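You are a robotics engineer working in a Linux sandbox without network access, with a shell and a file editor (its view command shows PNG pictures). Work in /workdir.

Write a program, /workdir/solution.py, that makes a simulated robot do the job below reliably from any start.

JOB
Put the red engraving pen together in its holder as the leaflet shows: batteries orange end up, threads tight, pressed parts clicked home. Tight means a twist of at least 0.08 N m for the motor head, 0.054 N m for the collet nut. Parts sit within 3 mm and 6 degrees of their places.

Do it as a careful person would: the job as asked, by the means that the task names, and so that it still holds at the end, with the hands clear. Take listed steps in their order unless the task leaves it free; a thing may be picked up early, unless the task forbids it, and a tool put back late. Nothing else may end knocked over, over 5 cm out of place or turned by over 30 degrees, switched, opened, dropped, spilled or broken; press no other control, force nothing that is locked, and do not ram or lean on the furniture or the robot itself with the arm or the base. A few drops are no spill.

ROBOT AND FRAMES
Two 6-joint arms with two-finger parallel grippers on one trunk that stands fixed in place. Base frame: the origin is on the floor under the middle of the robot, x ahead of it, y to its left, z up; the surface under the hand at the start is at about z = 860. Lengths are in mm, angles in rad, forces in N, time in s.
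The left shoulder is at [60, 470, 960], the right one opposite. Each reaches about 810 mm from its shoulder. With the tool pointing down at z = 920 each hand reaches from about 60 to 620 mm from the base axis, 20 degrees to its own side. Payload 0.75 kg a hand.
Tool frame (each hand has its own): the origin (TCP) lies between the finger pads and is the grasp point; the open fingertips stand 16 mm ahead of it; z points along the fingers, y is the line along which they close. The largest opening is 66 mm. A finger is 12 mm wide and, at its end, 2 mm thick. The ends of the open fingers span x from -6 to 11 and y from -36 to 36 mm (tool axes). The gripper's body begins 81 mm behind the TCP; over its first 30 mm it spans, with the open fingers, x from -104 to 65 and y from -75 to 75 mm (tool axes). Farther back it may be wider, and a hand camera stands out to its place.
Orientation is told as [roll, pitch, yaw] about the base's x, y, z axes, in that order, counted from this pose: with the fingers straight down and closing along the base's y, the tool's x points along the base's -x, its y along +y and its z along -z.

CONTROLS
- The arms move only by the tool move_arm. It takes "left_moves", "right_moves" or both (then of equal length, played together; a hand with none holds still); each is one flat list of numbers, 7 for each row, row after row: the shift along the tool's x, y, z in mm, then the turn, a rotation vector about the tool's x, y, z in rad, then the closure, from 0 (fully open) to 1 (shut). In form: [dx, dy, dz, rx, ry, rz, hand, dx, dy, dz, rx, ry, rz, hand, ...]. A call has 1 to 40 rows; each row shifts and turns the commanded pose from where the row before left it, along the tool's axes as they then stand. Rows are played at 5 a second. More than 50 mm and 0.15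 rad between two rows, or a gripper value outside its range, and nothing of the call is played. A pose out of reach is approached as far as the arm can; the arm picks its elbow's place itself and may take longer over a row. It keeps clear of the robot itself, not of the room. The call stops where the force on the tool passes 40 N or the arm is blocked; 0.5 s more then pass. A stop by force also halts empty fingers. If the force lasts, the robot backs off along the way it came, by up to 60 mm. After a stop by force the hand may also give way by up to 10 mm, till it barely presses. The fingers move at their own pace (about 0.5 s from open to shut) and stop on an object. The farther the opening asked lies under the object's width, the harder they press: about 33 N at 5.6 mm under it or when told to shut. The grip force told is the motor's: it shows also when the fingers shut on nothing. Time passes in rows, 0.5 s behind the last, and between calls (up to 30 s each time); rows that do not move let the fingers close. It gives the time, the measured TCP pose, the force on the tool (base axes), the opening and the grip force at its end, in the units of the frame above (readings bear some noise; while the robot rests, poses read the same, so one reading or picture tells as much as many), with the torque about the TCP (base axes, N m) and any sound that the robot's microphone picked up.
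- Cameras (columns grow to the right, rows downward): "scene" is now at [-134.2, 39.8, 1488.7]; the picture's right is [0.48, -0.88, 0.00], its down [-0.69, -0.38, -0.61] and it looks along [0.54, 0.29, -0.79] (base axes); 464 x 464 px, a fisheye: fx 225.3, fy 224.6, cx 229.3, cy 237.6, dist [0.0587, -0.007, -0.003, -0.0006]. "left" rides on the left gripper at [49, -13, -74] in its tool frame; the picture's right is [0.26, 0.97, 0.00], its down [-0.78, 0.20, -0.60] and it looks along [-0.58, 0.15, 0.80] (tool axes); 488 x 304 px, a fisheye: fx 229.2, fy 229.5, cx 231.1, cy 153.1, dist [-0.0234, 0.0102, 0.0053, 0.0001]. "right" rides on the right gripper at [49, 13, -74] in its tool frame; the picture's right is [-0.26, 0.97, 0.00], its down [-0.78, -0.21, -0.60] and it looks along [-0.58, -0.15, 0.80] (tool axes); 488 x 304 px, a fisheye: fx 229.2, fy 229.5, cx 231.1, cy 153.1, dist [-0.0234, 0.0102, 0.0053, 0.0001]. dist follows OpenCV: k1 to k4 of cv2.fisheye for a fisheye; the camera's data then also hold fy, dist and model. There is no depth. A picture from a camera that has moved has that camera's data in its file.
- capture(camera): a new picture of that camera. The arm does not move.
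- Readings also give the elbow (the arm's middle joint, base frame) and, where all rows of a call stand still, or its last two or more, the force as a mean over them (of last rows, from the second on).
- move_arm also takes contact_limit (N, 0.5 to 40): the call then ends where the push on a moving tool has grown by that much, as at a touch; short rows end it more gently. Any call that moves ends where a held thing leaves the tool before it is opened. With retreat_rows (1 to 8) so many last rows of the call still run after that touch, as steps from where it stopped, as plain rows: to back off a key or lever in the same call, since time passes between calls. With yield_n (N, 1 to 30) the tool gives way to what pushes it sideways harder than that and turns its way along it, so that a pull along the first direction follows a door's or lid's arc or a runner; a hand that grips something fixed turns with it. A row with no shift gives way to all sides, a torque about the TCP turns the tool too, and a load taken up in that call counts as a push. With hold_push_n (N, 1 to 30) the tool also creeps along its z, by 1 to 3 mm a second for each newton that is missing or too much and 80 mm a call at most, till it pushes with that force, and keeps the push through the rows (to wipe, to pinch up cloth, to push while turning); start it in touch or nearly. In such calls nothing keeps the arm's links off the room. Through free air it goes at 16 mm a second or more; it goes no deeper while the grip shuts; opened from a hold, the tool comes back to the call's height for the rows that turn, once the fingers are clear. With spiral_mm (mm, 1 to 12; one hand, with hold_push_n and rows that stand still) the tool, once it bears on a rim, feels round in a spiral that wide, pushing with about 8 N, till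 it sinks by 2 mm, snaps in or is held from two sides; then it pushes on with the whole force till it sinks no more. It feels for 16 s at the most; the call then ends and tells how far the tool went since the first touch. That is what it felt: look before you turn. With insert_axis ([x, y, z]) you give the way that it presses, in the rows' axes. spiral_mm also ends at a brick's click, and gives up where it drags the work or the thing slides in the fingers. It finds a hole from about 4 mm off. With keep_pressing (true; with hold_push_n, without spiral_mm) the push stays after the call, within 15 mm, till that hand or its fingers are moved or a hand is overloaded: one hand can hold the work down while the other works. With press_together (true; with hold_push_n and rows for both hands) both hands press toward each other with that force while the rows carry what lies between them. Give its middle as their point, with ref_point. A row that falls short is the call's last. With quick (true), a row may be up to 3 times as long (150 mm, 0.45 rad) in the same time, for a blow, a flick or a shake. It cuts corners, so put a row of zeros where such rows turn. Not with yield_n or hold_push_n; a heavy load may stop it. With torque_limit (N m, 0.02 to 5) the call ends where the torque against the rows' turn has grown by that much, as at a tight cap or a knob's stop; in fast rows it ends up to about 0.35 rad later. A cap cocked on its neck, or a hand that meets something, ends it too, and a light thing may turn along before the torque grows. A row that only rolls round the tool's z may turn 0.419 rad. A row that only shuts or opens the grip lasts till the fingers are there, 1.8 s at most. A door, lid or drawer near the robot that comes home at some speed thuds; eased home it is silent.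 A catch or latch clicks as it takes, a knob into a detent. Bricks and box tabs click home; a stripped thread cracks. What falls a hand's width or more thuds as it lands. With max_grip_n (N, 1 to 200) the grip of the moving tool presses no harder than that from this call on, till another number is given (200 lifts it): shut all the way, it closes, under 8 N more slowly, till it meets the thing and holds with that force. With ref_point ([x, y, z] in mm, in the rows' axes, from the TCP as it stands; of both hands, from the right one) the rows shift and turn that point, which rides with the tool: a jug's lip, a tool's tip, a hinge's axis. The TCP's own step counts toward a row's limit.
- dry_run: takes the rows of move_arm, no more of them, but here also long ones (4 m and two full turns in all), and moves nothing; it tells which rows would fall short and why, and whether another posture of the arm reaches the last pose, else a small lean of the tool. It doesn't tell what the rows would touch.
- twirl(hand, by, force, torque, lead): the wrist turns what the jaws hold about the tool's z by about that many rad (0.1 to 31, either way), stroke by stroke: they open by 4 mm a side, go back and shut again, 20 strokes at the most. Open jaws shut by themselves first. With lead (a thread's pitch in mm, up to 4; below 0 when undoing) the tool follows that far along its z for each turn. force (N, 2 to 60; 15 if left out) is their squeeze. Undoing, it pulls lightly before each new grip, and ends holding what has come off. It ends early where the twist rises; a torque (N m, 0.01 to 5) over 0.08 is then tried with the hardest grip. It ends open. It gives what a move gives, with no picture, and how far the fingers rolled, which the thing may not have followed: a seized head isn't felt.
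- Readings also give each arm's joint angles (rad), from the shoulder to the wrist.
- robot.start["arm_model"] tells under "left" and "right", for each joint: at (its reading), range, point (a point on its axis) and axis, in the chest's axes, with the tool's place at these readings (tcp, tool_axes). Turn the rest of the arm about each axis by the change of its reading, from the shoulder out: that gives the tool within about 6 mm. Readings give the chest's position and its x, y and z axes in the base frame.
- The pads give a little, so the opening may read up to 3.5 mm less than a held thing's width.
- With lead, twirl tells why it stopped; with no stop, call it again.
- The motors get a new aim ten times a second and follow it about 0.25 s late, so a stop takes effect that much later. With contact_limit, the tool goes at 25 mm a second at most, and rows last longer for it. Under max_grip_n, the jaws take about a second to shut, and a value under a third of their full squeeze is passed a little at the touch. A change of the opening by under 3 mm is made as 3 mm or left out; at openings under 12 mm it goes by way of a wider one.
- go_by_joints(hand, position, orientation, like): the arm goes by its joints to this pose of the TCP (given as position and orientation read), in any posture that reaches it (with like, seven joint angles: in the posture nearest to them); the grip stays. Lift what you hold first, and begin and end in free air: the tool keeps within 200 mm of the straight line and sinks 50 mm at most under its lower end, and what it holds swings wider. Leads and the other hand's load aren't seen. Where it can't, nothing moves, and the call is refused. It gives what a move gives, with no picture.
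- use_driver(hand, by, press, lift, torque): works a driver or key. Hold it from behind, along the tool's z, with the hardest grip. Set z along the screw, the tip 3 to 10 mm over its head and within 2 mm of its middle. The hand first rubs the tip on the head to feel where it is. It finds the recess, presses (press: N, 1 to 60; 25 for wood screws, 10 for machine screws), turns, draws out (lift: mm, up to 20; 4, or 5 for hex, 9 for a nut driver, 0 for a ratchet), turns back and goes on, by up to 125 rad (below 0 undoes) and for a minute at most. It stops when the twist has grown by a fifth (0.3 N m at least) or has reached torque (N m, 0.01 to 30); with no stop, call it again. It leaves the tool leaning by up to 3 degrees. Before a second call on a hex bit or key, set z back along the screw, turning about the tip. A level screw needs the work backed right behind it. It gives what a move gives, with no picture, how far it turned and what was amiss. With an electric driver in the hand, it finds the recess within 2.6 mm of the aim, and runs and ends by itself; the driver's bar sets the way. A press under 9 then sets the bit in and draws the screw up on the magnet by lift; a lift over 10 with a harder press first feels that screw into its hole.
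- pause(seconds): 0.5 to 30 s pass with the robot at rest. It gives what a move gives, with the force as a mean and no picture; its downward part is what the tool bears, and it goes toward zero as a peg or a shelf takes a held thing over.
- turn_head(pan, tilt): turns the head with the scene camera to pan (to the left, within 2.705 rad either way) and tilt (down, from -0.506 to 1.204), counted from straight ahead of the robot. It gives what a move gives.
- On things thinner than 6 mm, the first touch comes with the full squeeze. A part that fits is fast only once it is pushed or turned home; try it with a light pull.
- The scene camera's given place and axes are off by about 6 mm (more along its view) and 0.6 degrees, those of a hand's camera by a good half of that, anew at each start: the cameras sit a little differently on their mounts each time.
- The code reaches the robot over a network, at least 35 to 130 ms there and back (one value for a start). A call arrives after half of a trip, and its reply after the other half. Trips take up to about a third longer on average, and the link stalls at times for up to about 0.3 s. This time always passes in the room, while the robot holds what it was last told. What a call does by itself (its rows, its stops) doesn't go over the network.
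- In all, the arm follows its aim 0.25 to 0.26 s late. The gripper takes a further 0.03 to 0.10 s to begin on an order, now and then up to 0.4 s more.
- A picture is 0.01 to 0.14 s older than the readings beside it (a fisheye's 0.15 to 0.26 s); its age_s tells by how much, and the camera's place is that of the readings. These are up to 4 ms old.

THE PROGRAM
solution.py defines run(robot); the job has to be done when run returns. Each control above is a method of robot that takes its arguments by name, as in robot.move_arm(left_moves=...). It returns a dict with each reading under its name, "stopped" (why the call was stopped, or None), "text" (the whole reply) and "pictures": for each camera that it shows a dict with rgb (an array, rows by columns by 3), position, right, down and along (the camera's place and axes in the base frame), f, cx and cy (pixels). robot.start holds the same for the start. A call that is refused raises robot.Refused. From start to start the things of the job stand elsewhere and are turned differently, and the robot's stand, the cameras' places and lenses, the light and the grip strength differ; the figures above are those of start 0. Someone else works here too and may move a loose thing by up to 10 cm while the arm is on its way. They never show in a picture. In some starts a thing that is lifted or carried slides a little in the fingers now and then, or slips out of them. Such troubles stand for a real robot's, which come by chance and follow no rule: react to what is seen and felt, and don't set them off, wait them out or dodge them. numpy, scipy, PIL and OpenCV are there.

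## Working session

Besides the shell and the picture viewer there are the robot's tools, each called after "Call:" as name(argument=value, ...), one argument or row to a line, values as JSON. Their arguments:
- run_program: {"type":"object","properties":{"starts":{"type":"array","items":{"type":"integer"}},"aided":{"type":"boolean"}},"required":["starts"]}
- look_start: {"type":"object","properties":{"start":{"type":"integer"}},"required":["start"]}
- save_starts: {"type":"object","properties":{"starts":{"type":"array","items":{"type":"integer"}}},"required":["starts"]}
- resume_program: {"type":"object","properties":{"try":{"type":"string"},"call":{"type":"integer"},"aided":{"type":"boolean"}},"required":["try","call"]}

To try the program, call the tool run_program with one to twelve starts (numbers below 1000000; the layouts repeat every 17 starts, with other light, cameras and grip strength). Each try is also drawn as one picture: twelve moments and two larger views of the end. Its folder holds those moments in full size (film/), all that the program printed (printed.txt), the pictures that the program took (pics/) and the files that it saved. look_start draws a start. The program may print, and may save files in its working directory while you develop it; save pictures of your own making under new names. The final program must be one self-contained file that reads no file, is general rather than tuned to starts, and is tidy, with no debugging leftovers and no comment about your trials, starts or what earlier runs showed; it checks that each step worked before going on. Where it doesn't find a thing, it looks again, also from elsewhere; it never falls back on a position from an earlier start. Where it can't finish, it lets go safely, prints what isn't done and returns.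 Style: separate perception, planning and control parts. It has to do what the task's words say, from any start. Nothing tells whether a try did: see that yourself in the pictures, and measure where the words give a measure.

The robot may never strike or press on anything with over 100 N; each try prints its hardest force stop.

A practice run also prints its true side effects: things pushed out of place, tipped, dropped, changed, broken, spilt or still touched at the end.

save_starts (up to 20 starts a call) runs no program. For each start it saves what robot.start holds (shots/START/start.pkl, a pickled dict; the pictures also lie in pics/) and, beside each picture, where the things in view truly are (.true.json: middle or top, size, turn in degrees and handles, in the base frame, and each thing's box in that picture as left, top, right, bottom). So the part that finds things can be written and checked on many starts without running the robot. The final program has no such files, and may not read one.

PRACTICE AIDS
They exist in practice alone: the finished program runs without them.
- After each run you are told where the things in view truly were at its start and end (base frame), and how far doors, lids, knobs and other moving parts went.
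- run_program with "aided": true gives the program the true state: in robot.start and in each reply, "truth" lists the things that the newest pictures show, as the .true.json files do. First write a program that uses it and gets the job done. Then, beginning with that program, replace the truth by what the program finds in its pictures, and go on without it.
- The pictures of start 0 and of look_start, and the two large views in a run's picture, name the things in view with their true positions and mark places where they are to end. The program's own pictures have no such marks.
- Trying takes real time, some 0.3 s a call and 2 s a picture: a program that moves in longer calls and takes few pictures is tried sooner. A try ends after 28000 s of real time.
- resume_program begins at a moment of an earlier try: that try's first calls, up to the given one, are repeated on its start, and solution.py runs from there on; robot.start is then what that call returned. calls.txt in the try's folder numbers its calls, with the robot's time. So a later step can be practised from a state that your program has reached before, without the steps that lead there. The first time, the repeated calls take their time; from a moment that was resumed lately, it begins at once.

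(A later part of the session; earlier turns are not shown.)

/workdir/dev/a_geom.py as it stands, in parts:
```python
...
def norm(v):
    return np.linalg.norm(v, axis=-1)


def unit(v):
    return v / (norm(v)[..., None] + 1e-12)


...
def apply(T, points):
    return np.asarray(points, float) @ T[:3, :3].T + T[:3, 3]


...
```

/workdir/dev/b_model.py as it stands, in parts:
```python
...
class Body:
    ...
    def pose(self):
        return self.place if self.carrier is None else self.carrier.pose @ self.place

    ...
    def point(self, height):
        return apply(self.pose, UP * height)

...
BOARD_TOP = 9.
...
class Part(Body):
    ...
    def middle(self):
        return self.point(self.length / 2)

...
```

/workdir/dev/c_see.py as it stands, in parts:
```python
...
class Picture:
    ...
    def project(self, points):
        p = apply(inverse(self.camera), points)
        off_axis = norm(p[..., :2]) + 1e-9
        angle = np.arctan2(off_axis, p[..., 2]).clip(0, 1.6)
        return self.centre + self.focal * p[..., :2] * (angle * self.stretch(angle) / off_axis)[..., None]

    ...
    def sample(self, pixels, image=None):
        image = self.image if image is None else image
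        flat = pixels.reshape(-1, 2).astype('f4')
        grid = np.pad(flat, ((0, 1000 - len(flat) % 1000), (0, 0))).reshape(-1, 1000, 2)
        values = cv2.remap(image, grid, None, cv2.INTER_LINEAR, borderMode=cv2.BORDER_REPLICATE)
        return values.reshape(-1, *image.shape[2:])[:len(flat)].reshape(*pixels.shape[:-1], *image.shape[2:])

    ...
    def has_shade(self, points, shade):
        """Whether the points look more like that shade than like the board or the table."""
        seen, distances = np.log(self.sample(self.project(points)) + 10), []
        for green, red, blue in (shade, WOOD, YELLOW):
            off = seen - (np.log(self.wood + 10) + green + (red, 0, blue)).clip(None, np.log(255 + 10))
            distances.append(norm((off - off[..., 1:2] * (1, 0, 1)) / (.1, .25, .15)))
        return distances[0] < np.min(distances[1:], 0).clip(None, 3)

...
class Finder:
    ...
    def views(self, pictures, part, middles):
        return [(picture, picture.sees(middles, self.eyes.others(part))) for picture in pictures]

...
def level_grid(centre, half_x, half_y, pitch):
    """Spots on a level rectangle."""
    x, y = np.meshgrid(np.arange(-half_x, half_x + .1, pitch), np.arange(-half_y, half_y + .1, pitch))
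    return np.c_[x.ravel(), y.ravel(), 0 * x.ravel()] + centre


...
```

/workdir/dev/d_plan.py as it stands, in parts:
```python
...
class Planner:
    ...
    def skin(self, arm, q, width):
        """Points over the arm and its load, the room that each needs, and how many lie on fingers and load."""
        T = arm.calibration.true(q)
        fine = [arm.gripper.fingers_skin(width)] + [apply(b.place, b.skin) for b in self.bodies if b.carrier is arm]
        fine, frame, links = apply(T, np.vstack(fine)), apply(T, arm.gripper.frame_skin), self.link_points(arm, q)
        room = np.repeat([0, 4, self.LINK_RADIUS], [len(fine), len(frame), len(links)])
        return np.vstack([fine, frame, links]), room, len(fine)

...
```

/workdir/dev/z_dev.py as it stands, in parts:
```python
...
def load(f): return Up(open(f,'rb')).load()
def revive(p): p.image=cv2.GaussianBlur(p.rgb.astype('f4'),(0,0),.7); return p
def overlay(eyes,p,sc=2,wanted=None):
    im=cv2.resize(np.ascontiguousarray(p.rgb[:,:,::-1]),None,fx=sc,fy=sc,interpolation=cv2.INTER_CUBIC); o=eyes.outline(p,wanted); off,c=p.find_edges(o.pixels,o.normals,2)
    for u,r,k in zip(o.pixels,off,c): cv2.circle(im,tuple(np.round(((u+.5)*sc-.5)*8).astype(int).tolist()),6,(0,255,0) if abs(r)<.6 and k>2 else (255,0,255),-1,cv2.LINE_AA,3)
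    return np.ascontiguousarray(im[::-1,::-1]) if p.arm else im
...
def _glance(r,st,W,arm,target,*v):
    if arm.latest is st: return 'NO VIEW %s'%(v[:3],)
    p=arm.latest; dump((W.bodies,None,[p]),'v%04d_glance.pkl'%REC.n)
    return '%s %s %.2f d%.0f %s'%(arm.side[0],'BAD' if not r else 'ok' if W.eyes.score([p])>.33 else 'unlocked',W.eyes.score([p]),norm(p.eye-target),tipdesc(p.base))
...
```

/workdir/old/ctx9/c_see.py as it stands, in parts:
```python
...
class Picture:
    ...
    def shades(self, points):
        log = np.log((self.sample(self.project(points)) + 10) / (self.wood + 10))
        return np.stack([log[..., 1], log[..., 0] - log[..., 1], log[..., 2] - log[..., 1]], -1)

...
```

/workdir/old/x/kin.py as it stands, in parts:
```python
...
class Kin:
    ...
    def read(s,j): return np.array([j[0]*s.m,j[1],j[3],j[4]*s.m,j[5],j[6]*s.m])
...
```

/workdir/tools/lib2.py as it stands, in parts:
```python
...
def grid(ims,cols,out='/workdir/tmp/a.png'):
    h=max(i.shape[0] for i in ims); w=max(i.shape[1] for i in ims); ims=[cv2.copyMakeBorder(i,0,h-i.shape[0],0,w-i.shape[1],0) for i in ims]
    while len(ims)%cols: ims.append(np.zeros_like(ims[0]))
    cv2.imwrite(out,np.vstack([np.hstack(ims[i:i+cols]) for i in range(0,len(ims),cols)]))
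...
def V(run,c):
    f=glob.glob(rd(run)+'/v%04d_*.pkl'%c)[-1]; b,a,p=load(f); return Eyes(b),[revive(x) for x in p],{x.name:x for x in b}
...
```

```bash
cd /workdir && cat dev/e_ctrl.py dev/z_dev.py dev/x35.py
```

```text
# ======================================================================================================
# Control
# ======================================================================================================

class Rig:
    """The robot: makes the calls, keeps both arms' readings up to date and collects what is heard."""

    def __init__(self, robot):
        self.robot, self.heard = robot, ''
        self.arms = left, right = [Arm(self, side, robot.start) for side in ('left', 'right')]
        left.partner, right.partner = right, left

    def call(self, name, **arguments):
        try:
            reply = getattr(self.robot, name)(**arguments)
        except self.robot.Refused as refusal:
            raise Trouble(f'{name} was refused: {refusal}') from None
        self.heard += reply.get('heard') or ''
        for arm in self.arms if 'left_position' in reply else ():
            arm.note(reply)
        return reply

    def pictures(self, arms):
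        """New pictures from these hands.  Pictures lag, so the arms first rest for a moment."""
        self.call('pause', seconds=.5)
        return [arm.picture() for arm in arms]


class Arm:
    """One arm.  `pose` is the true pose of its tool, `aim` the pose that its motors were last told.

    The joints are soft and stick, so the aim has to lead the wanted pose by what weight, friction and
    push take away.  `bias` is a further lead that is learned from the misses where the arm works.
    """
    STIFFNESS = np.array([290., 290., 295., 110., 110., 110.]) * 1e3
    SAG = np.array([.0117, .007, .014])
    FRICTION = np.array([.003, .0085, .0075, .004, .0035, .004])

    def __init__(self, rig, side, start):
        model = start['arm_model'][side]
        self.rig, self.side, self.partner, self.latest = rig, side, None, None
        self.linkage = Linkage(side, np.add(model['point'][1], np.round(start['chest position'])))
        self.calibration = Calibration(self.linkage)
        self.note(start)
        self.mount = self.given_mount = inverse(self.read) @ camera_pose(start['pictures'][side])
        self.gripper = Gripper(self.mount)
        self.aim, self.bias, self.closure = self.read, np.zeros(6), 0.

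    def note(self, reply):
        self.q = self.linkage.from_reading(reply[f'{self.side}_joint angles'])
        R = Rotation.from_euler('xyz', reply[f'{self.side}_orientation']).as_matrix() @ FINGERS_DOWN
        self.read = pose(reply[f'{self.side}_position'], R)
        self.pose = self.calibration.true(self.q, self.read)
        self.width = reply[f'{self.side}_grip_width']

    def picture(self):
        data = self.rig.call('capture', camera=self.side)['pictures'][self.side]
        self.latest = Picture(data, self.pose, self.mount, self.calibration.doubt(self.q), self,
                              self.gripper.solids(self.partner.pose, self.partner.width))
        return self.latest

    def learn(self, cov):
        """Takes the fitted pose of the latest picture into the calibration."""
        correction = twist_between(self.calibration.true(self.q, self.read), self.latest.base)
        self.calibration.learn(self.q, correction, cov)
        self.pose = self.calibration.true(self.q, self.read)

    def motors(self, T, near=None):
        q = self.calibration.motors(nudged(T, self.bias), self.q if near is None else near)
        if q is None:
            raise Trouble(f'a pose is out of the {self.side} arm\'s reach')
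        return q

    def leading(self, q, way=np.zeros(6), push=0.):
        """The aim that holds the motors at q while they are about to move that way.

        With `push`, the fingertips also press straight down with that force.
        """
        loads, J = self.calibration.loads(q), self.linkage.jacobian(q)
        friction = self.FRICTION * np.r_[1, abs(loads[1, 0]), 1, 1, 1, 1] * np.tanh(8 * unit(way))
        rise = (lever(self.linkage.forward(q)[:3, :3] @ GRIP_POINT) @ J)[2]
        return self.linkage.forward(q - loads @ self.SAG + friction - push * rise / self.STIFFNESS)

    def miss(self, T, point=GRIP_POINT):
        """How far the tool's own point lies from where the pose would have it."""
        return apply(T, point) - apply(self.pose, point)

    def outward(self):
        return unit((self.pose[:3, 3] - self.linkage.shoulder) * [1, 1, 0])

    def swing_to(self, q, splits=3):
        """Goes by the joints to these motor angles, in shorter legs where the robot refuses a long one."""
        told = q - self.calibration.loads(q) @ self.SAG
        aim = self.linkage.forward(told)
        try:
            reply = self.rig.call('go_by_joints', hand=self.side, position=aim[:3, 3].tolist(),
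                                  orientation=Rotation.from_matrix(aim[:3, :3] @ FINGERS_DOWN).as_euler('xyz').tolist(),
                                  like=self.linkage.to_reading(told).tolist())
        except Trouble:
            if not splits:
                raise
            self.swing_to((self.q + q) / 2, splits - 1)
            self.swing_to(q, splits - 1)
        else:
            self.aim, self.bias = aim, np.zeros(6)
            self.check(reply)

    def play(self, aims, still=0, **options):
        """Sends the motors through these aims, one a row unless they lie far apart."""
        rows = []
        for aim in aims:
            twist = twist_between(self.aim, aim)
            parts = int(max(norm(twist[:3]) / 45, norm(twist[3:]) / .14)) + 1
            for _ in range(parts):
                rows += [*twist.reshape(2, 3).dot(self.aim[:3, :3]).ravel() / parts, self.closure]
                self.aim = nudged(self.aim, twist / parts)
        rows += [0, 0, 0, 0, 0, 0, self.closure] * still
        for first in range(0, len(rows), 7 * 40):
            moves = {f'{self.side}_moves': [float(x) for x in rows[first:first + 7 * 40]]}
            self.check(self.rig.call('move_arm', **moves, **options))

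    def check(self, reply):
        fault = reply['stopped'] or next((words for words in ('out of reach', 'leant on') if words in reply['text']), None)
        if fault:
            self.aim, self.bias = self.leading(self.q), np.zeros(6)
            raise Trouble(f'a move of the {self.side} arm went wrong ({fault})')

    def follow(self, poses, still=0):
        """Moves the tool through these poses, one a row."""
        path = [self.motors(self.pose)]
        for T in poses:
            path.append(self.motors(T, path[-1]))
        ways = np.diff(path, axis=0)
        self.play([self.leading(q, way) for q, way in zip(path, [ways[0], *ways])], still)

    def glide(self, T, pace=6.):
        """Moves the tool straight to a pose."""
        twist = twist_between(self.pose, T)
        rows = int(max(norm(twist[:3]) / pace, norm(twist[3:]) / .06)) + 1
        self.follow([nudged(self.pose, twist * (i + 1) / rows) for i in range(rows)])

    def rise(self, height):
        """Lifts the tool straight up, slowly at first."""
        self.follow([shifted(self.pose, UP * h) for h in height * np.linspace(0, 1, int(height ** .5 * 1.6))[1:] ** 1.5])

    def orbit(self, T, centre, start, end):
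        """Swings the tool about an upright axis, between two angles that count from the pose.  Returns the miss."""
        angles = np.linspace(start, end, int(abs(end - start) / (7 * DEG)) + 2)[1:]
        poses = [nudged(T, np.r_[0, 0, 0, 0, 0, angle], centre) for angle in angles]
        self.follow(poses, 1)
        return self.miss(poses[-1])

    def align(self, T, point, within, room):
        """Brings the tool's own point down to the pose's, keeping within `room` of its upright.

        The joints stick and jump in small moves, so each try takes a run-up, always from the same side.
        """
        aside = np.cross(UP, self.outward()) * room
        for attempt in range(8):
            miss, turn = self.miss(T, point), twist_between(self.pose, T)[3:]
            ease = 1 + attempt / 8
            if norm(miss[:2]) < within * ease and -2.5 < miss[2] < 1.5 and norm(turn) < .8 * DEG * ease:
                return
            if attempt:
                self.bias += lever(-T[:3, :3] @ point) @ np.r_[miss, turn] * max(.35, .8 / attempt ** .5)
            self.follow([shifted(T, aside * a + UP * h) for a, h in
                         ((.5, 9), (1, 15), (.5, 12), (0, 9), (0, 6), (0, 3), (0, 0))], 1)

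    def sink(self, T, point=GRIP_POINT, pace=3., force=3.):
        """Lowers the tool's own point to the pose's, till it is there or bears on something.  Returns the height left."""
        start, top = self.aim, -self.miss(T, point)[2]
        lowest, push = np.inf, 0.
        while True:
            miss, outward = self.miss(T, point), self.outward()
            left = -miss[2]
            lowest, push = (left, 0.) if left < lowest - .7 else (lowest, push + 3)
            if left < .7 or push > force:
                return left
            down = np.clip(left, 1.5, pace)
            if not push:
                start = shifted(start, outward * np.clip(miss @ outward * .5, -.15 * down, .15 * down))
            bearing = twist_between(self.leading(self.q), self.leading(self.q, push=push))
            aim = nudged(shifted(start, UP * (lowest - top - down)), bearing)
            self.play([nudged(self.aim, twist_between(self.aim, aim) / 2), aim])

    def press(self, T, push):
        """Holds the tool toward a pose while it presses down."""
        q = self.motors(T)
        aim = self.leading(q, self.motors(shifted(T, -UP)) - q, push)
        self.play([nudged(self.aim, twist_between(self.aim, aim) / 2), aim], 2)

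    def relax(self):
        """Takes all push out of the joints without moving them."""
        self.play([self.leading(self.motors(self.pose))])

    def set_width(self, width, squeeze=FULL_SQUEEZE):
        """Opens or shuts the fingers, and waits until they are there."""
        closure = 1 - width / FULL_WIDTH
        for _ in range(4 * (closure != self.closure)):
            self.closure, before = closure, self.width
            self.play([], 1, max_grip_n=squeeze)
            if squeeze > 8 or abs(self.width - before) < 1:
                break



# ---- development harness (not part of the final program) ----
import pickle, time, traceback, io, os, sys, functools
np.set_printoptions(precision=1,suppress=True,linewidth=250)
D6=np.array([1,1,1,57.3,57.3,57.3])
class Rec:
    def __init__(s,r): s.r=r; s.start=r.start; s.Refused=r.Refused; s.n=0; s.log=[]; s.clock=r.start.get('clock',0); s.truth=r.start.get('truth')
    def __getattr__(s,name):
        f=getattr(s.r,name)
        def g(**kw):
            s.n+=1
            try: d=f(**kw)
            except s.Refused as e: print('  REFUSED',s.n,name,str(e)[:150]); s.n-=1; raise
            s.clock=d.get('clock',s.clock); s.truth=d.get('truth',s.truth); s.log.append((s.n,name,kw,{k:v for k,v in d.items() if k!='pictures'}))
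            snd=[l for l in d.get('text','').split('\n') if l and not l.startswith(('left','right','clock','chest','head pan','picture','truth','stops so far'))]
            if snd and name!='capture': print('  ![%d %s]'%(s.n,name),' | '.join(snd)[:300])
            return d
        return g
REC=None
class Pk(pickle.Pickler):
    def persistent_id(s,o):
        if o is REC and o is not None: return 'robot'
        if isinstance(o,type) and globals().get(o.__name__) is o and o.__module__==Rec.__module__: return o.__name__
        if isinstance(o,dict) and o and all(isinstance(k,float) for k in o): return 'empty'
        if isinstance(o,np.ndarray) and o.dtype==np.float32 and o.ndim==3: return 'none'
class Up(pickle.Unpickler):
    def persistent_load(s,k): return REC if k=='robot' else {} if k=='empty' else None if k=='none' else globals()[k]
def dump(o,f): 
    with open(f,'wb') as h: Pk(h).dump(o)
def load(f): return Up(open(f,'rb')).load()
def revive(p): p.image=cv2.GaussianBlur(p.rgb.astype('f4'),(0,0),.7); return p
def overlay(eyes,p,sc=2,wanted=None):
    im=cv2.resize(np.ascontiguousarray(p.rgb[:,:,::-1]),None,fx=sc,fy=sc,interpolation=cv2.INTER_CUBIC); o=eyes.outline(p,wanted); off,c=p.find_edges(o.pixels,o.normals,2)
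    for u,r,k in zip(o.pixels,off,c): cv2.circle(im,tuple(np.round(((u+.5)*sc-.5)*8).astype(int).tolist()),6,(0,255,0) if abs(r)<.6 and k>2 else (255,0,255),-1,cv2.LINE_AA,3)
    return np.ascontiguousarray(im[::-1,::-1]) if p.arm else im
LIMIT=[1]
def hook(cls,name,after=None,before=None):
    f=cls.__dict__[name]; static=isinstance(f,staticmethod); f=f.__func__ if static else f
    @functools.wraps(f)
    def g(*a,**k):
        state=before(*a,**k) if before else None; n0=REC.n if REC else 0; t0=time.process_time()
        try: r=f(*a,**k)
        except Trouble as e:
            if not getattr(e,'told',0): print('  TROUBLE',REC and REC.n,name,e); e.told=1
            raise
        if after and REC:
            t=after(r,state,*a,**k)
            if t: print('%d-%d %s %s'%(n0,REC.n,name,t)+(' cpu%.0f'%(time.process_time()-t0) if time.process_time()-t0>3 else ''))
        return r
    setattr(cls,name,staticmethod(g) if static else g)
def tipdesc(T): return 't%.0f h%.0f%s'%(np.arccos(-T[2,2])/DEG,heading(T[:3,2])/DEG,'f' if T[2,0]>0 else '')
def _look(r,st,W,arms,part,base=None,*x,**k):
    pics=[a.latest for a in arms]; dump((W.bodies,None,pics),'v%04d_%s.pkl'%(REC.n,part.name[:4]))
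    s='%s %.2f'%(part.name[:6],r)
    if k.get('wrenched') and r>.35: return
    for a,p,T in zip(arms,pics,st[0]): s+=' %s:%.2f/%.2f%s'%(a.side[0],W.eyes.score([p]),W.eyes.score([p],[part]),twist_between(T,p.base)[:3])
    tw=twist_between(st[1],part.place); s+=' mv%.1f/%.1f'%(norm(tw[:3]),norm(tw[3:])/DEG)
    if base: rel=inverse(base.pose)@part.pose; s+=' rel%s lean%.1f'%(rel[:3,3],np.arccos(min(1,rel[2,2]))/DEG)
    return s
def _glance(r,st,W,arm,target,*v):
    if arm.latest is st: return 'NO VIEW %s'%(v[:3],)
    p=arm.latest; dump((W.bodies,None,[p]),'v%04d_glance.pkl'%REC.n)
    return '%s %s %.2f d%.0f %s'%(arm.side[0],'BAD' if not r else 'ok' if W.eyes.score([p])>.33 else 'unlocked',W.eyes.score([p]),norm(p.eye-target),tipdesc(p.base))
def _do(J,step):
    dump((J,REC.n),'ck_%d.pkl'%STEPS.index(step)); print('== STEP',STEPS.index(step),step.part,'call',REC.n,'t=%.0f real %.0f'%(REC.clock,time.time()-T0))
def hooks():
    hook(Workplace,'look',_look,lambda W,arms,part,*x,**k:([a.pose for a in arms],part.place))
    hook(Workplace,'glance',_glance,lambda W,arm,*a:arm.latest)
    hook(Workplace,'find_furniture',lambda r,s,W,*a:'%s %s'%(W.board.place[:2,3],W.leaflet.place[:2,3]))
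    for n in ('search','travel','move'): hook(Workplace,n)
    hook(Workplace,'take_stock',lambda r,s,W:s and 'STOCK missed %s faint %s'%(s,[b.name for b in W.faint]),lambda W:[b.name for b in W.missed])
    hook(Finder,'find_holder',lambda r,s,F,pics,h:'%s %.0f score %.2f'%(h.place[:3,3],heading(h.place[:,0])/DEG,F.eyes.score(pics,[h])))
    hook(Finder,'find',lambda r,s,F,pics,p,spots:'%s %.2f edge %.2f rel%s t%.0f h%.0f'%(p.name,r,F.eyes.score(pics,[p]),apply(inverse(F.board.pose),p.middle),np.arccos(np.clip(p.pose[2,2],-1,1))/DEG,heading(p.pose[:3,2])/DEG))
    hook(Planner,'grasp',lambda r,s,P,arms,part,*a:'%s %s part-tilt %.0f'%(r[0].side,tipdesc(part.pose@r[1]@r[2]),np.arccos(-r[2][2,2])/DEG))
    hook(Finder,'orient',lambda r,s,F,pics,p:'%s h%.0f t%.0f'%(' '.join('%.2f'%F.upright(x,p) for x in pics),heading(p.pose[:3,2])/DEG,np.arccos(p.pose[2,2])/DEG))
    hook(Planner,'seating',lambda r,s,P,arm,*a:tipdesc(arm.calibration.true(r[1][0])))
    hook(Planner,'strokes',lambda r,s,*a:'%s %s %.0f'%(r[0].side,tipdesc(r[1]),r[2]/DEG))
    hook(Arm,'align',lambda r,s,a,T,p,*x:'%s'%a.miss(T,p))
    hook(Arm,'sink',lambda r,s,a,T,p=GRIP_POINT,*x,**k:'%s'%a.miss(T,p))
    hook(Arm,'press',lambda r,s,a,T,f:'%d %s'%(f,a.miss(T)))
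    hook(Arm,'set_width',lambda r,s,a,w,*f:w==0 and not STROKE[0] and 'width %.1f'%a.width)
    STROKE=[0]
    def _stroke(r,s,J,arm,part,step,R,sweep,sq):
        STROKE[0]=0; m=arm.miss(hand_around(part.point(step.grip),R)); H=J.place.holder.place; d=REC.log[-5][3]
        y={t['name'].split()[-1]:t['yaw'] for t in REC.truth or [] if 'yaw' in t}
        return '%d F%.0f T%.2f h%.1f holder%s %.1f miss%.1f bias%s %s'%(sq,d[arm.side+'_grip_force'],d[arm.side+'_torque'][2],part.place[2,3],H[:2,3]-(20,0),heading(H[:,0])/DEG,norm(m),arm.bias[:3],' '.join('%s%.0f'%(k[0].upper(),y[k]) for k in ('nut','head','barrel','holder') if k in y))+' TIGHT'*bool(r)
    hook(Job,'stroke',_stroke,lambda *a:STROKE.__setitem__(0,1))
    for n in ('approach','take','put_on','screw','check','put_down','snap','watch','feel'): hook(Job,n)
    def _rec(*a):
        LIMIT[0]-=1
        if LIMIT[0]<0: raise RuntimeError('too many troubles')
    hook(Job,'recover',None,_rec)
    hook(Job,'do',lambda r,s,J,st:tr(st.part.split()[-1],'holder'),_do)
_run=run
def main(robot): _run(robot)
def run(robot):
    global REC,T0
    REC=Rec(robot); T0=time.time(); hooks()
    try: main(REC)
    except Exception: print(traceback.format_exc(chain=False)[-900:])
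    finally:
        pickle.dump(REC.log,open('log.pkl','wb')); print('END calls',REC.n,'t=%.0f real %.0f'%(REC.clock,time.time()-T0)); print(' '*3000)
def resume(robot,folder,k):
    J,REC.n=load('/workdir/runs/%s/ck_%s.pkl'%(folder,k))
    for a in J.arms: a.note(robot.start)
    return J
def go_on(robot,folder,k,end=9):
    J=resume(robot,folder,k)
    for st in STEPS[k:end]: J.do(st)
    if end<9: _do(J,STEPS[end])
    else: [J.place.park(a) for a in J.arms]
def tr(*names):
    if REC.truth: print('   TRUE',*['%s %s y%d t%d z%s;'%(t['name'][:9],t['centre'][:2],t['yaw'],t['tilt'],t['foot_top_z']) for t in REC.truth or [] if any(n in t['name'] for n in names)])
def main(robot):
    # forced drops: the fingers open once just after the lift
    LIMIT[0]=14; k=int(round(robot.start['left_position'][0]*10+robot.start['right_position'][1]*10))
    names=[s.part for s in STEPS]; todo={names[i] for i in {0:(0,5),1:(1,7),2:(3,8),3:(2,6)}[k%4]}; print('DROPS',todo)
    take=Job.take
    def take2(J,part,step,base):
        take(J,part,step,base)
        if part.name in todo:
            todo.remove(part.name); a=part.carrier
            with contextlib.suppress(Trouble): a.glide(shifted(a.pose,unit((base.point(0)-a.pose[:3,3])*[1,1,0])*25+UP*10))
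            a.set_width(step.opening); a.set_width(0); robot.capture(camera=a.side); print('FORCED DROP'); tr(part.name.split()[-1]); raise Trouble('dropped')
    Job.take=take2
    _run(robot)
```

```bash
cd /workdir && cat dev/a_geom.py; cat tmp/t40.py; cat tools/lib2.py | head -60
```

```text
"""Puts the red engraving pen together in its holder.

Perception fits edge models of the parts to the camera pictures and learns from them how far the arms'
readings are off.  Planning chooses hands, grips and paths that are in reach and clear.  Control moves
the soft arms in closed loop.  The job at the end strings the leaflet's steps together and checks each.
Lengths are in mm, angles in rad, and poses are 4 x 4 matrices in the base frame unless said otherwise.
"""
import contextlib
import copy
import itertools
from typing import NamedTuple

import cv2
import numpy as np
from scipy.spatial import ConvexHull
from scipy.spatial.transform import Rotation

# ======================================================================================================
# Geometry
# ======================================================================================================

DEG = np.pi / 180
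UP = np.array([0., 0., 1.])
FINGERS_DOWN = np.diag([-1., 1., -1.])


class Trouble(Exception):
    """A step did not work out."""


class BadGrip(Trouble):
    """The part cannot be put on as it is held."""


class Lost(Trouble):
    """A thing is not to be found."""


def norm(v):
    return np.linalg.norm(v, axis=-1)


def unit(v):
    return v / (norm(v)[..., None] + 1e-12)


def wrap(angle):
    return (angle + np.pi) % (2 * np.pi) - np.pi


def rot(vector):
    return cv2.Rodrigues(np.asarray(vector, float))[0]


def rot_x(a):
    return rot([a, 0, 0])


def rot_y(a):
    return rot([0, a, 0])


def rot_z(a):
    return rot([0, 0, a])


def rotvec(R):
    return Rotation.from_matrix(R).as_rotvec()


def swing(a, b):
    """The shortest rotation vector that takes direction a to direction b."""
    axis = np.cross(a, b)
    return unit(axis) * np.arctan2(norm(axis), a @ b)


def pose(p=(0, 0, 0), R=np.eye(3)):
    T = np.eye(4)
    T[:3, :3], T[:3, 3] = R, p
    return T


def inverse(T):
    return np.linalg.inv(T)


def apply(T, points):
    return np.asarray(points, float) @ T[:3, :3].T + T[:3, 3]


def shifted(T, by):
    return pose(T[:3, 3] + by, T[:3, :3])


def nudged(T, twist, about=None):
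    """T shifted by twist[:3] and turned by twist[3:] about its own origin or the given point."""
    centre = T[:3, 3] if about is None else about
    R = rot(twist[3:])
    return pose(centre + R @ (T[:3, 3] - centre) + twist[:3], R @ T[:3, :3])


def twist_between(A, B):
    return np.r_[B[:3, 3] - A[:3, 3], rotvec(B[:3, :3] @ A[:3, :3].T)]


def lever(offset):
    """Turns a twist about one point into the same twist about a point that lies this far from it."""
    M = np.eye(6)
    M[:3, 3:] = np.cross(offset, np.eye(3))
    return M


def both(R):
    """Applies a rotation to both halves of a twist."""
    return np.kron(np.eye(2), R)


def leaning(azimuth, tilt):
    """Tool axes with the fingers leaning from straight down toward the azimuth, the camera below them."""
    return rot_z(azimuth) @ rot_y(-tilt) @ FINGERS_DOWN


def heading(v):
    return np.arctan2(v[1], v[0])


class Linkage:
    """Kinematics of one arm.  Joints: waist, shoulder, elbow, forearm roll, wrist pitch, tool turn."""
    UPPER, CRANK, FORE, HAND = 305.85, 0.196, 300., 199.7
    FLANGE = np.array([[0., 0., 1.], [0., 1., 0.], [-1., 0., 0.]])
    LOW = np.array([-3.05, -1.81, 0.04, -3.05, -1.83, -3.05])
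    HIGH = np.array([3.05, 1.22, 3.10, 3.05, 2.19, 3.05])

    def __init__(self, side, shoulder):
        self.shoulder = shoulder
        self.mirror = 1 if side == 'right' else -1
        self.signs = np.array([self.mirror, 1, 1, self.mirror, 1, self.mirror])

    def from_reading(self, angles):
        return np.delete(angles, 2) * self.signs

    def to_reading(self, q):
        return np.insert(q * self.signs, 2, 0.)

    def chain(self, q):
        """The tool's pose, and a point on each joint's axis with that axis."""
        waist = rot_z(q[0])
        elbow = self.shoulder + waist @ rot_y(q[1] + self.CRANK)[:, 2] * self.UPPER
        fore = waist @ rot_y(q[1] + q[2] - np.pi / 2)
        wrist = elbow + fore[:, 0] * self.FORE
        rolled = fore @ rot_x(q[3])
        R = rolled @ rot_y(q[4]) @ rot_x(q[5]) @ self.FLANGE
        points = np.array([self.shoulder, self.shoulder, elbow, wrist, wrist, wrist])
        axes = np.array([UP, waist[:, 1], waist[:, 1], fore[:, 0], rolled[:, 1], R[:, 2]])
        return pose(wrist + R[:, 2] * self.HAND, R), points, axes

    def forward(self, q):
        return self.chain(q)[0]

    def jacobian(self, q):
        T, points, axes = self.chain(q)
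        return np.vstack([np.cross(axes, T[:3, 3] - points).T, axes.T])

    def slack(self, T):
        """How much farther the arm could stretch at this pose."""
        return self.UPPER + self.FORE - norm(T[:3, 3] - T[:3, 2] * self.HAND - self.shoulder)

    def solve(self, T, near=np.zeros(6)):
        """The joint angles for a pose, with the wrist as near to the given angles as can be, or None."""
        w = T[:3, 3] - T[:3, 2] * self.HAND - self.shoulder
        d = norm(w)
        if not 100 < d < self.UPPER + self.FORE:
            return None
        upper = np.arccos((self.UPPER ** 2 + d * d - self.FORE ** 2) / (2 * self.UPPER * d))
        fore = np.arccos((self.FORE ** 2 + d * d - self.UPPER ** 2) / (2 * self.FORE * d))
        slope = np.arccos(w[2] / d)
        arm = [heading(w), slope - upper - self.CRANK, upper + fore + self.CRANK]
        M = (rot_z(arm[0]) @ rot_y(slope + fore - np.pi / 2)).T @ T[:3, :3] @ self.FLANGE.T
        pitch = np.arccos(np.clip(M[0, 0], -1, 1))
        options = [np.array(arm + [np.arctan2(s * M[1, 0], -s * M[2, 0]), s * pitch,
                                   np.arctan2(s * M[0, 1], s * M[0, 2])]) for s in (1, -1)]
        options = [q for q in options if (q > self.LOW).all() and (q < self.HIGH).all()]
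        return min(options, key=lambda q: abs(q[3] - near[3]), default=None)


import re,sys,glob,numpy as np
for f in sorted(glob.glob('runs/%s_start*/printed.txt'%sys.argv[1])):
    k=None; rows={3:[],7:[]}
    for l in open(f):
        m=re.match(r'== STEP (\d)',l)
        if m: k=int(m[1])
        m=re.search(r' stroke (\d+) F(\d+) T(\S+) h(\S+) holder\[.*?\] (\S+) miss(\S+) bias\[.*?\](.*)',l)
        if m and k in rows:
            ys=re.findall(r'([NHB])(-?\d+)',m[7]); d={}
            for a,b in ys: d.setdefault(a,[]).append(int(b))
            rows[k].append((int(m[1]),int(m[2]),float(m[3]),float(m[4]),float(m[5]),d))
    print('##',f.split('/')[1])
    for k in rows:
        r=rows[k]
        if not r: continue
        try:
            rel=[(x[5]['H'][0]-x[5]['B'][0]) if k==3 else (x[5]['N'][0]-x[5]['H'][0]) for x in r]
            adv=[(a-b+20)%360-20 for a,b in zip(rel,rel[1:])]
            print(' adv  ','    ',' '.join('%4d'%a for a in adv),' end',rel[-1]%360)
            print(' Htrue',' '.join('%4d'%(x[5]['H'][-1]+90) for x in r))
        except KeyError: pass
        print(' Hest ',' '.join('%4.0f'%x[4] for x in r))
        print(' h    ',' '.join('%4.1f'%x[3] for x in r))
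        print(' T    ',' '.join('%4d'%(x[2]*100) for x in r))
import sys,pickle,json,glob,time,os
for f in ('a_geom','b_model','c_see','d_plan','e_ctrl','f_job','g_run','z_dev'):
    if os.path.exists(f'/workdir/dev/{f}.py'): exec(compile(open(f'/workdir/dev/{f}.py').read(),f,'exec'))
def grid(ims,cols,out='/workdir/tmp/a.png'):
    h=max(i.shape[0] for i in ims); w=max(i.shape[1] for i in ims); ims=[cv2.copyMakeBorder(i,0,h-i.shape[0],0,w-i.shape[1],0) for i in ims]
    while len(ims)%cols: ims.append(np.zeros_like(ims[0]))
    cv2.imwrite(out,np.vstack([np.hstack(ims[i:i+cols]) for i in range(0,len(ims),cols)]))
def rundir(n): return glob.glob('/workdir/runs/%03d_*'%int(n))[0]
def view(run,call):
    f=glob.glob(rundir(run)+'/v%04d_*.pkl'%int(call))[-1]; b,a,p=load(f); return Eyes(b),[revive(x) for x in p],f.split('/')[-1][:-4]
COL=[(200,0,0),(0,0,220),(0,150,0),(0,140,255),(160,0,160),(120,120,0),(0,0,0)]
def plot(curves,title='',w=310,h=300):
    im=np.full((h,w,3),255,'u1'); X=np.concatenate([c[0] for c in curves]); Y=np.concatenate([c[1] for c in curves])
    x0,x1,y0,y1=X.min(),X.max()+1e-9,Y.min(),Y.max()+1e-9
    fx=lambda x:(30+(x-x0)/(x1-x0)*(w-38)); fy=lambda y:(h-18-(y-y0)/(y1-y0)*(h-36))
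    for lo,hi,ax in ((x0,x1,0),(y0,y1,1)):
        st=10**np.floor(np.log10((hi-lo)/2.5)); st*=1 if (hi-lo)/st<8 else 2 if (hi-lo)/st<16 else 5
        for v in np.arange(np.ceil(lo/st),hi/st)*st:
            if ax==0: cv2.line(im,(int(fx(v)),15),(int(fx(v)),h-15),(220,)*3); cv2.putText(im,'%g'%round(v,4),(int(fx(v))-8,h-3),0,.35,(0,0,0))
            else: cv2.line(im,(28,int(fy(v))),(w,int(fy(v))),(220,)*3); cv2.putText(im,'%g'%round(v,4),(0,int(fy(v))+3),0,.35,(0,0,0))
    for (x,y),c in zip(curves,COL):
        P=np.c_[fx(np.array(x)),fy(np.array(y))].round().astype(int); cv2.polylines(im,[P],False,c,1,cv2.LINE_AA)
        for p in P: cv2.circle(im,tuple(p.tolist()),2,c,-1)
    cv2.putText(im,title,(35,11),0,.4,(0,0,0)); return im
def rd(run): run=str(run); return glob.glob('/workdir/runs/%03d_%s'%(int(run.split('_')[0]),'start'+run.split('_')[1] if '_' in run else '*'))[0]
def V(run,c):
    f=glob.glob(rd(run)+'/v%04d_*.pkl'%c)[-1]; b,a,p=load(f); return Eyes(b),[revive(x) for x in p],{x.name:x for x in b}
def LOG(run): return {n:(name,kw,r) for n,name,kw,r in pickle.load(open(rd(run)+'/log.pkl','rb'))}
```

```bash
cd /workdir && ./mk && python tmp/t40.py 063 | grep -E '^##|adv|Htrue' | cut -c1-190
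```

```text
## 063_start124
 adv          96   99   99   99   97  100   99  100  100   79    3    1   11    0    0  end 122
 Htrue    0    0    0    0    0    0    0    0    0    0    0    0    0    0   -1   -2
 adv          99  102   98   92   89   91   90   89   90   91   48    6    0  end 23
 Htrue   -2   -2   -2   -2   -2   -2   -2   -2   -2   -2   -2   -2   -2   -2
## 063_start125
 adv         100   98   99   99   99   97  101   98  100   78    3    2   11    0    0  end 350
 Htrue    0    0    0    0    0    0    0    0    0    0    0    0    0    0    0   -1
 adv          91   92   90   90   90   90   89   90   91   90   69    5    0    1  end 358
 Htrue   -1   -1   -1   -1   -1   -1   -1   -1   -1   -1   -1   -1   -1   -1   -3
## 063_start126
## 063_start127
 adv          99   99  100   98  100   98  101   99   98   86    0    5    2  end 43
 Htrue    0    0    0    0    0    0    0    0    0    0    0    0    0   -4
 adv          99  100  103   97   97  100  101  102   95   85    8    0    0  end 22
 Htrue   -4   -4   -4   -4   -4   -4   -4   -4   -4   -4   -4   -4   -4   -4
## 063_start128
 adv         100   96   98   98  100   99   99   98  100   84    1    1   11   -1    0  end 56
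 Htrue    0    0    0    0    0    0    0    0    0    0    0    0    0    0    0    0
 adv         100   92   90   91   89   90   90   91   89   90   68    0    0    1  end 35
 Htrue    0    0    0    0    0    0    0    0    0    0    0    0    0    0    0
## 063_start129
 adv          96  100   99   99   98   99   98   99   97   83    2    1   13    0    0  end 121
 Htrue    0    0    0    0    0    0    0    0    0    0    0    0    0    0   -1   -1
 adv          89   89   91   90   89   91   90   90   89   91   86    7    4   -1    1  end 341
 Htrue   -1   -1   -1   -1   -1   -1   -1   -1   -1   -1   -1   -1   -1   -1   -1   -1
```

```bash
cd /workdir && ./pr 63_126 170 | sed -n '/FORCED DROP/,$p' | head -70
```

```text
FORCED DROP
 TRUE motor hea [426.0, -29.0] y-90 t0 z[869.0, 935.0];
266-275 glance l ok 0.44 d303 t15 h-48
275-281 glance l ok 0.48 d265 t25 h-18
281-291 glance r ok 0.60 d265 t5 h24
291-296 glance r ok 0.47 d217 t24 h14
296-296 find motor head 0.16 edge 0.26 rel[39.5 -67.8 42. ] t0 h-125 cpu8
296-300 glance r ok 0.48 d168 t15 h10
300-305 glance r ok 0.39 d169 t5 h83
305-305 find motor head 0.09 edge 0.57 rel[40.7 -68.1 41.9] t0 h-58
305-313 glance l ok 0.49 d264 t5 h-53
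313-316 glance l ok 0.47 d222 t25 h-22
316-320 glance r ok 0.51 d264 t5 h55
320-324 glance r ok 0.43 d223 t25 h28
324-324 find motor head 0.10 edge 0.12 rel[59.4 -82.9 20.4] t90 h-36 cpu10
324-328 glance l ok 0.52 d266 t15 h-60
328-331 glance l ok 0.40 d223 t25 h-30
331-335 glance r ok 0.38 d261 t5 h46
335-341 glance r ok 0.44 d222 t25 h17
341-341 find motor head 0.08 edge 0.11 rel[24.5 -75.2 42. ] t0 h-24 cpu9
341-344 glance l ok 0.46 d264 t5 h-65
344-351 glance l ok 0.46 d222 t26 h-35
351-355 glance r ok 0.40 d263 t5 h62
355-358 glance r ok 0.38 d221 t25 h31
358-358 find motor head 0.10 edge 0.27 rel[146.9 271.5 11.4] t90 h180 cpu12
358-361 glance l ok 0.57 d265 t5 h-39
361-366 glance l ok 0.48 d223 t25 h-10
366-373 glance r ok 0.54 d264 t26 h52
373-379 glance r ok 0.56 d264 t35 h24
379-379 find motor head 0.08 edge 0.10 rel[-134.2 116. 11.4] t90 h72 cpu7
379-386 glance l ok 0.46 d263 t5 h-51
386-389 glance l ok 0.48 d222 t25 h-25
389-393 glance r ok 0.54 d265 t6 h68
393-396 glance r ok 0.57 d219 t25 h37
396-396 find motor head 0.14 edge 0.24 rel[142. 279. 11.4] t90 h168 cpu11
396-399 glance l unlocked 0.02 d169 t5 h-55
399-403 glance l unlocked 0.06 d168 t5 h20
403-403 find motor head 0.00 edge 0.04 rel[142. 279. 11.4] t90 h168
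403-406 glance l ok 0.47 d258 t5 h-39
406-410 glance l ok 0.56 d222 t25 h-10
410-414 glance r ok 0.58 d264 t25 h63
414-417 glance r ok 0.57 d224 t25 h54
417-417 find motor head 0.10 edge 0.11 rel[62. -70.4 42. ] t0 h76 cpu9
 TROUBLE 417 search the motor head is not to be found
Not done, since the motor head is not to be found: motor head, sleeve, nose ring, burr, collet nut, cap
END calls 418 t=604 real 729
 
```

```bash
cd /workdir && cat tools/vv.py | head -30; OMP_NUM_THREADS=1 python - <<'E'
exec(open('tools/lib2.py').read())
ims=[]
for c in (300,305):
    E,P,B=V('63_126',c); p=P[0]
    print(p.wood, list(B))
    m=B['motor head']; print(m.pose[:3,3])
    ims.append(overlay(E,p,2,[m]))
    for h,sh in m.shades.items():
        col=p.sample(p.project(m.point(h)[None]))[0]; 
        wood=np.median(p.sample(p.project(apply(B['board'].pose, level_grid((0, 0, BOARD_TOP + .5), 80, 170, 10)))),0) if p.wood is None else p.wood
        l=np.log(col+10)-np.log(wood+10); print(h,col,wood,'g %.2f r %.2f b %.2f'%(l[1],l[0]-l[1],l[2]-l[1]),sh)
grid(ims,1)
E
```

```text
"""vv.py RUN CALL[,CALL..] [half-size px] [scale] : crops about the named part, plain and with overlay"""
exec(open('/workdir/tools/lib2.py').read())
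run=sys.argv[1]; d=glob.glob('/workdir/runs/%03d_%s'%(int(run.split('_')[0]),'start'+run.split('_')[1] if '_' in run else '*'))[0]
half=int(sys.argv[3]) if len(sys.argv)>3 else 60; sc=int(sys.argv[4]) if len(sys.argv)>4 else 3; ims=[]
for c in sys.argv[2].split(','):
    f=glob.glob(d+'/v%04d_*.pkl'%int(c))[-1]; b,a,P=load(f); E=Eyes(b); key=f.split('_')[-1][:-4]
    if len(sys.argv)>5: key=sys.argv[5]
    part=[x for x in b if x.name.startswith(key)]
    for p in P:
        revive(p); o=overlay(E,p,sc)[::-1,::-1]; raw=cv2.resize(np.ascontiguousarray(p.rgb[:,:,::-1]),None,fx=sc,fy=sc,interpolation=cv2.INTER_CUBIC)
        u=p.project(part[0].middle) if part else p.centre
        for im in (raw,o):
            M=np.float32([[1,0,half*sc-u[0]*sc],[0,1,half*sc-u[1]*sc]]); ims.append(cv2.warpAffine(np.ascontiguousarray(im),M,(2*half*sc,2*half*sc))[::-1,::-1])
grid(ims,min(len(ims),4))
[171.7 136.   98.9] ['board', 'holder', 'barrel', 'nose ring', 'burr', 'collet nut', 'sleeve', 'cap', 'motor head']
[440.  -25.2 869. ]
32 [96.8 77.3 62.3] [171.7 136.   98.9] g -0.51 r -0.02 b 0.10 (-0.36, 0, 0.07)
8 [76.2 62.  50.6] [171.7 136.   98.9] g -0.71 r -0.04 b 0.12 (-1.25, -0.04, 0.15)
55 [93.3 59.6 16. ] [171.7 136.   98.9] g -0.74 r 0.18 b -0.69 (-0.62, 0.17, -0.7)
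[179.4 142.5 106.1] ['board', 'holder', 'barrel', 'nose ring', 'burr', 'collet nut', 'sleeve', 'cap', 'motor head']
[440.  -25.2 869. ]
32 [137.1 118.2 109.4] [179.4 142.5 106.1] g -0.17 r -0.08 b 0.20 (-0.36, 0, 0.07)
8 [103.6  80.5  60.4] [179.4 142.5 106.1] g -0.52 r 0.01 b 0.02 (-1.25, -0.04, 0.15)
55 [130.1  82.3  22.5] [179.4 142.5 106.1] g -0.50 r 0.20 b -0.77 (-0.62, 0.17, -0.7)
```

View /workdir/tmp/a.png

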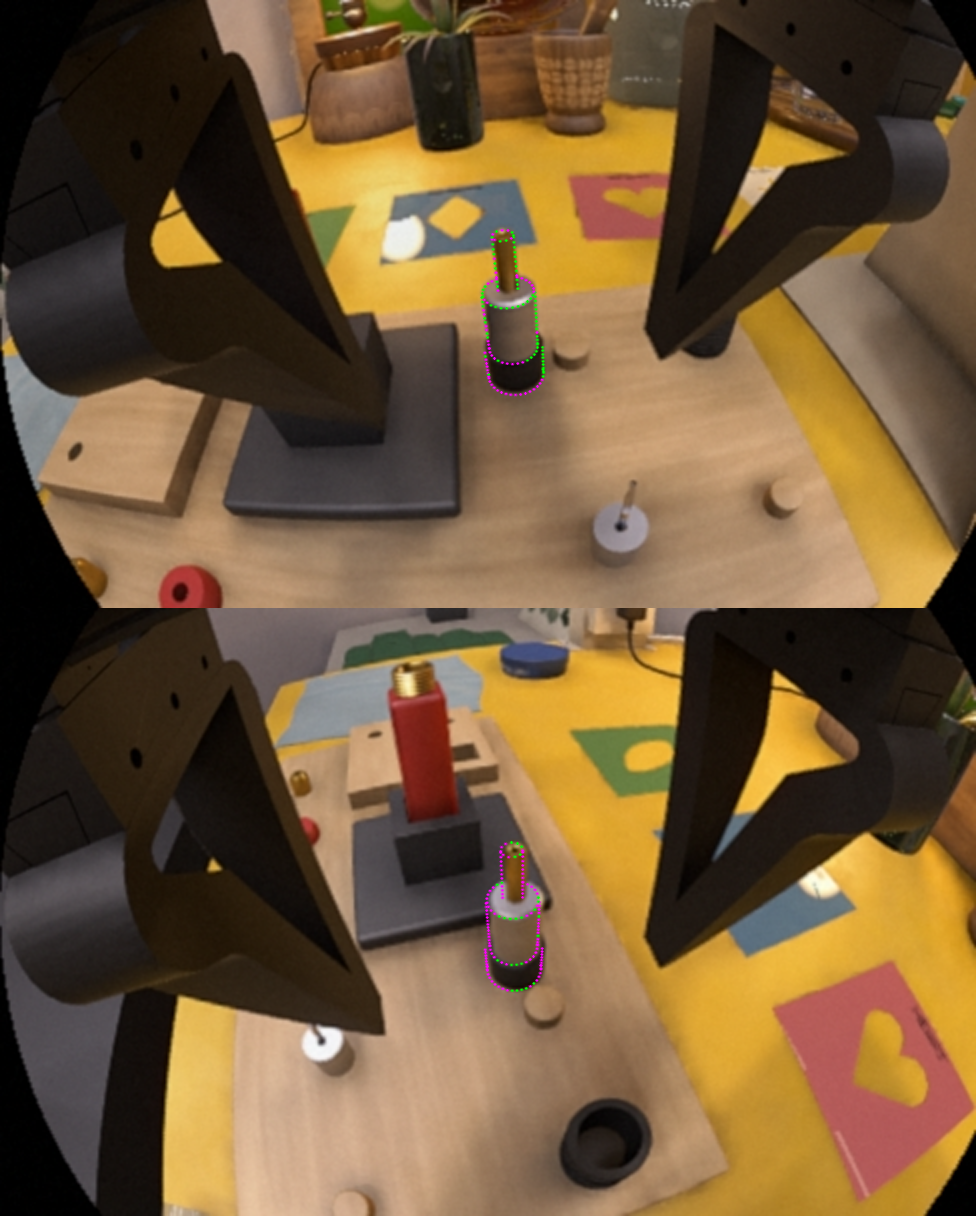

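```bash
cd /workdir && mkdir -p old/ctx12 && cp dev/*.py old/ctx12/ && cat > tmp/t50.py <<'E'
exec(open('/workdir/tools/lib2.py').read())
def like(F,views,part,middles,axis,k,local):
    total = count = 0
    for picture, seen in views:
        sight = unit(middles - picture.eye)[:, None]
        aside, on, around = unit(np.cross(axis, sight)), [], []
        front=np.cross(axis,aside)
        for height, shade in part.shades.items():
            r=part.skin[abs(part.skin[:,2]-height)<4.5,0].max() if local else part.radius
            centres = (middles + axis * (height - part.length / 2))[:, None]
            on.append(picture.has_shade(centres + r*(aside*[[-.5],[0],[.5]]+front*k), shade))
            around.append(picture.has_shade(centres + aside * (r + 5) * [[-1], [1]], shade))
        reach = part.length / 2 * norm(np.cross(axis, sight)) + part.radius * abs(sight @ axis) + 6
        around.append(picture.has_shade(middles[:, None] + np.cross(sight, aside) * reach[:, None] * [[-1], [1]], part.shade))
        total = total + seen * (np.hstack(on).mean(1) - 1.5 * np.hstack(around).mean(1))
        count = count + seen
    return total / (count + .7)
R={}
for d in sorted(glob.glob('runs/05[78]_*')+glob.glob('runs/061_*')):
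    J,n=load(d+'/ck_0.pkl'); W=J.place
    P=[revive(load(f)[2][0]) for f in sorted(glob.glob(d+'/v*_glance.pkl')) if int(f.split('/v')[-1][:4])<=n][:10]
    P=[p for p in P if p.wood is not None]
    for name,part in W.things.items():
        if name=='holder' or part not in W.bodies: continue
        m=part.middle[None]; views=W.finder.views(P,part,m)
        R.setdefault(name,[]).append([like(W.finder,views,part,m,part.pose[:3,2],k,l)[0] for k,l in ((0,0),(0,1),(.4,1),(.7,1),(.9,1))])
np.set_printoptions(precision=2)
for k,v in R.items(): v=np.array(v); print('%15s'%k,len(v),'med',np.median(v,0),'q10',np.quantile(v,.1,axis=0),'min',v.min(0))
E
OMP_NUM_THREADS=1 python tmp/t50.py
```

```text
         barrel 32 med [0.44 0.44 0.43 0.43 0.43] q10 [0.41 0.41 0.41 0.41 0.41] min [0.37 0.37 0.35 0.35 0.35]
  first battery 32 med [0.54 0.54 0.53 0.53 0.53] q10 [0.49 0.49 0.48 0.48 0.48] min [0.42 0.42 0.38 0.38 0.38]
 second battery 32 med [0.67 0.67 0.59 0.55 0.55] q10 [0.6  0.6  0.52 0.52 0.52] min [0.55 0.55 0.47 0.45 0.45]
     motor head 32 med [0.5  0.68 0.72 0.73 0.73] q10 [0.43 0.62 0.67 0.67 0.67] min [0.4  0.57 0.63 0.62 0.6 ]
         sleeve 32 med [0.81 0.81 0.82 0.84 0.84] q10 [0.68 0.68 0.71 0.72 0.72] min [0.56 0.56 0.65 0.65 0.61]
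      nose ring 32 med [0.76 0.76 0.85 0.85 0.7 ] q10 [0.64 0.64 0.78 0.82 0.57] min [0.57 0.57 0.76 0.78 0.43]
           burr 32 med [0.04 0.04 0.02 0.03 0.06] q10 [-0.13 -0.13 -0.09 -0.09 -0.09] min [-0.25 -0.25 -0.18 -0.18 -0.22]
     collet nut 32 med [0.64 0.64 0.85 0.85 0.85] q10 [0.5  0.5  0.75 0.78 0.78] min [0.42 0.42 0.7  0.7  0.77]
            cap 32 med [0.75 0.75 0.75 0.74 0.72] q10 [0.55 0.55 0.55 0.48 0.44] min [0.51 0.51 0.41 0.37 0.34]
```

```bash
cd /workdir && grep -h "TROUBLE" runs/05[2-9]_*/printed.txt runs/061_*/printed.txt | sed -E 's/ *TROUBLE [0-9]+ //' | sort | uniq -c | sort -rn | head -30; ls -d runs/05[2-9]_* runs/061_* | wc -l; ls runs/061_start117; grep -il "slip\|slid" runs/05[2-9]_*/*.txt runs/061_*/*.txt | head -20
```

```text
     11 grasp no hand can take the cap where it is
      5 put_on the cap is held with its shut end down
      3 travel the right arm stopped short: stopped (right hand): the held thing left the tool; the commanded pose is now the measured one
      3 approach the nose ring is not where it was
      3 approach something seems to have been moved
      2 watch the cap has shifted in the fingers
      2 watch the burr has shifted in the fingers
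      2 stroke the hand strays as it turns the collet nut
      2 feel the sleeve is not in the fingers
      2 approach the sleeve is not where it was
      2 approach the cap is not where it was
      1 watch the sleeve has shifted in the fingers
      1 watch the motor head has shifted in the fingers
      1 travel go_by_joints was refused: it found no way there; nothing moved
      1 take a move of the left arm went wrong (stopped in row 10 (left hand): the held thing left the tool; the commanded pose is now the measured one)
      1 stroke the left arm stopped short: stopped in row 4 (left hand): the held thing left the tool; the commanded pose is now the measured one
      1 seating the cap is held so that it cannot be put on
      1 search the sleeve is not to be found
      1 search the cap is not to be found
      1 approach the fingers do not get around the first battery
      1 align a pose is out of the right arm's reach
71
calls.txt
ck_0.pkl
ck_1.pkl
ck_2.pkl
ck_3.pkl
ck_4.pkl
ck_5.pkl
ck_6.pkl
ck_7.pkl
ck_8.pkl
film
film.png
log.pkl
pics
printed.txt
solution.py
v0003_glance.pkl
v0007_glance.pkl
v0014_glance.pkl
v0016_glance.pkl
v0019_glance.pkl
v0022_glance.pkl
v0025_glance.pkl
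v0031_glance.pkl
v0037_glance.pkl
v0042_glance.pkl
v0044_glance.pkl
v0049_glance.pkl
v0053_glance.pkl
v0059_glance.pkl
v0061_glance.pkl
v0067_glance.pkl
v0072_barr.pkl
v0081_barr.pkl
v0092_barr.pkl
v0096_barr.pkl
v0119_barr.pkl
v0127_firs.pkl
v0134_firs.pkl
v0151_firs.pkl
v0155_firs.pkl
v0177_firs.pkl
v0185_seco.pkl
v0192_seco.pkl
v0202_seco.pkl
v0206_seco.pkl
v0232_seco.pkl
v0241_moto.pkl
v0248_moto.pkl
v0258_moto.pkl
v0262_moto.pkl
v0290_moto.pkl
v0300_moto.pkl
v0306_moto.pkl
v0312_moto.pkl
v0318_moto.pkl
v0324_moto.pkl
v0330_moto.pkl
v0336_moto.pkl
v0342_moto.pkl
v0348_moto.pkl
v0354_moto.pkl
v0360_moto.pkl
v0366_moto.pkl
v0372_moto.pkl
v0378_moto.pkl
v0384_moto.pkl
v0390_moto.pkl
v0395_moto.pkl
v0403_slee.pkl
v0415_slee.pkl
v0426_slee.pkl
v0430_slee.pkl
v0455_slee.pkl
v0465_nose.pkl
v0472_nose.pkl
v0483_nose.pkl
v0487_nose.pkl
v0510_nose.pkl
v0523_burr.pkl
v0529_burr.pkl
v0539_burr.pkl
v0543_burr.pkl
v0563_burr.pkl
v0575_coll.pkl
v0581_coll.pkl
v0590_coll.pkl
v0594_coll.pkl
v0610_coll.pkl
v0635_coll.pkl
v0647_coll.pkl
v0660_coll.pkl
v0675_coll.pkl
v0688_coll.pkl
v0704_coll.pkl
v0710_coll.pkl
v0716_coll.pkl
v0722_coll.pkl
v0728_coll.pkl
v0734_coll.pkl
v0740_coll.pkl
v0746_coll.pkl
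v0752_coll.pkl
v0758_coll.pkl
v0764_coll.pkl
v0770_coll.pkl
v0776_coll.pkl
v0782_coll.pkl
v0788_coll.pkl
v0794_coll.pkl
v0799_coll.pkl
v0808_cap.pkl
v0815_cap.pkl
v0824_cap.pkl
v0828_cap.pkl
v0839_cap.pkl
v0858_cap.pkl
```

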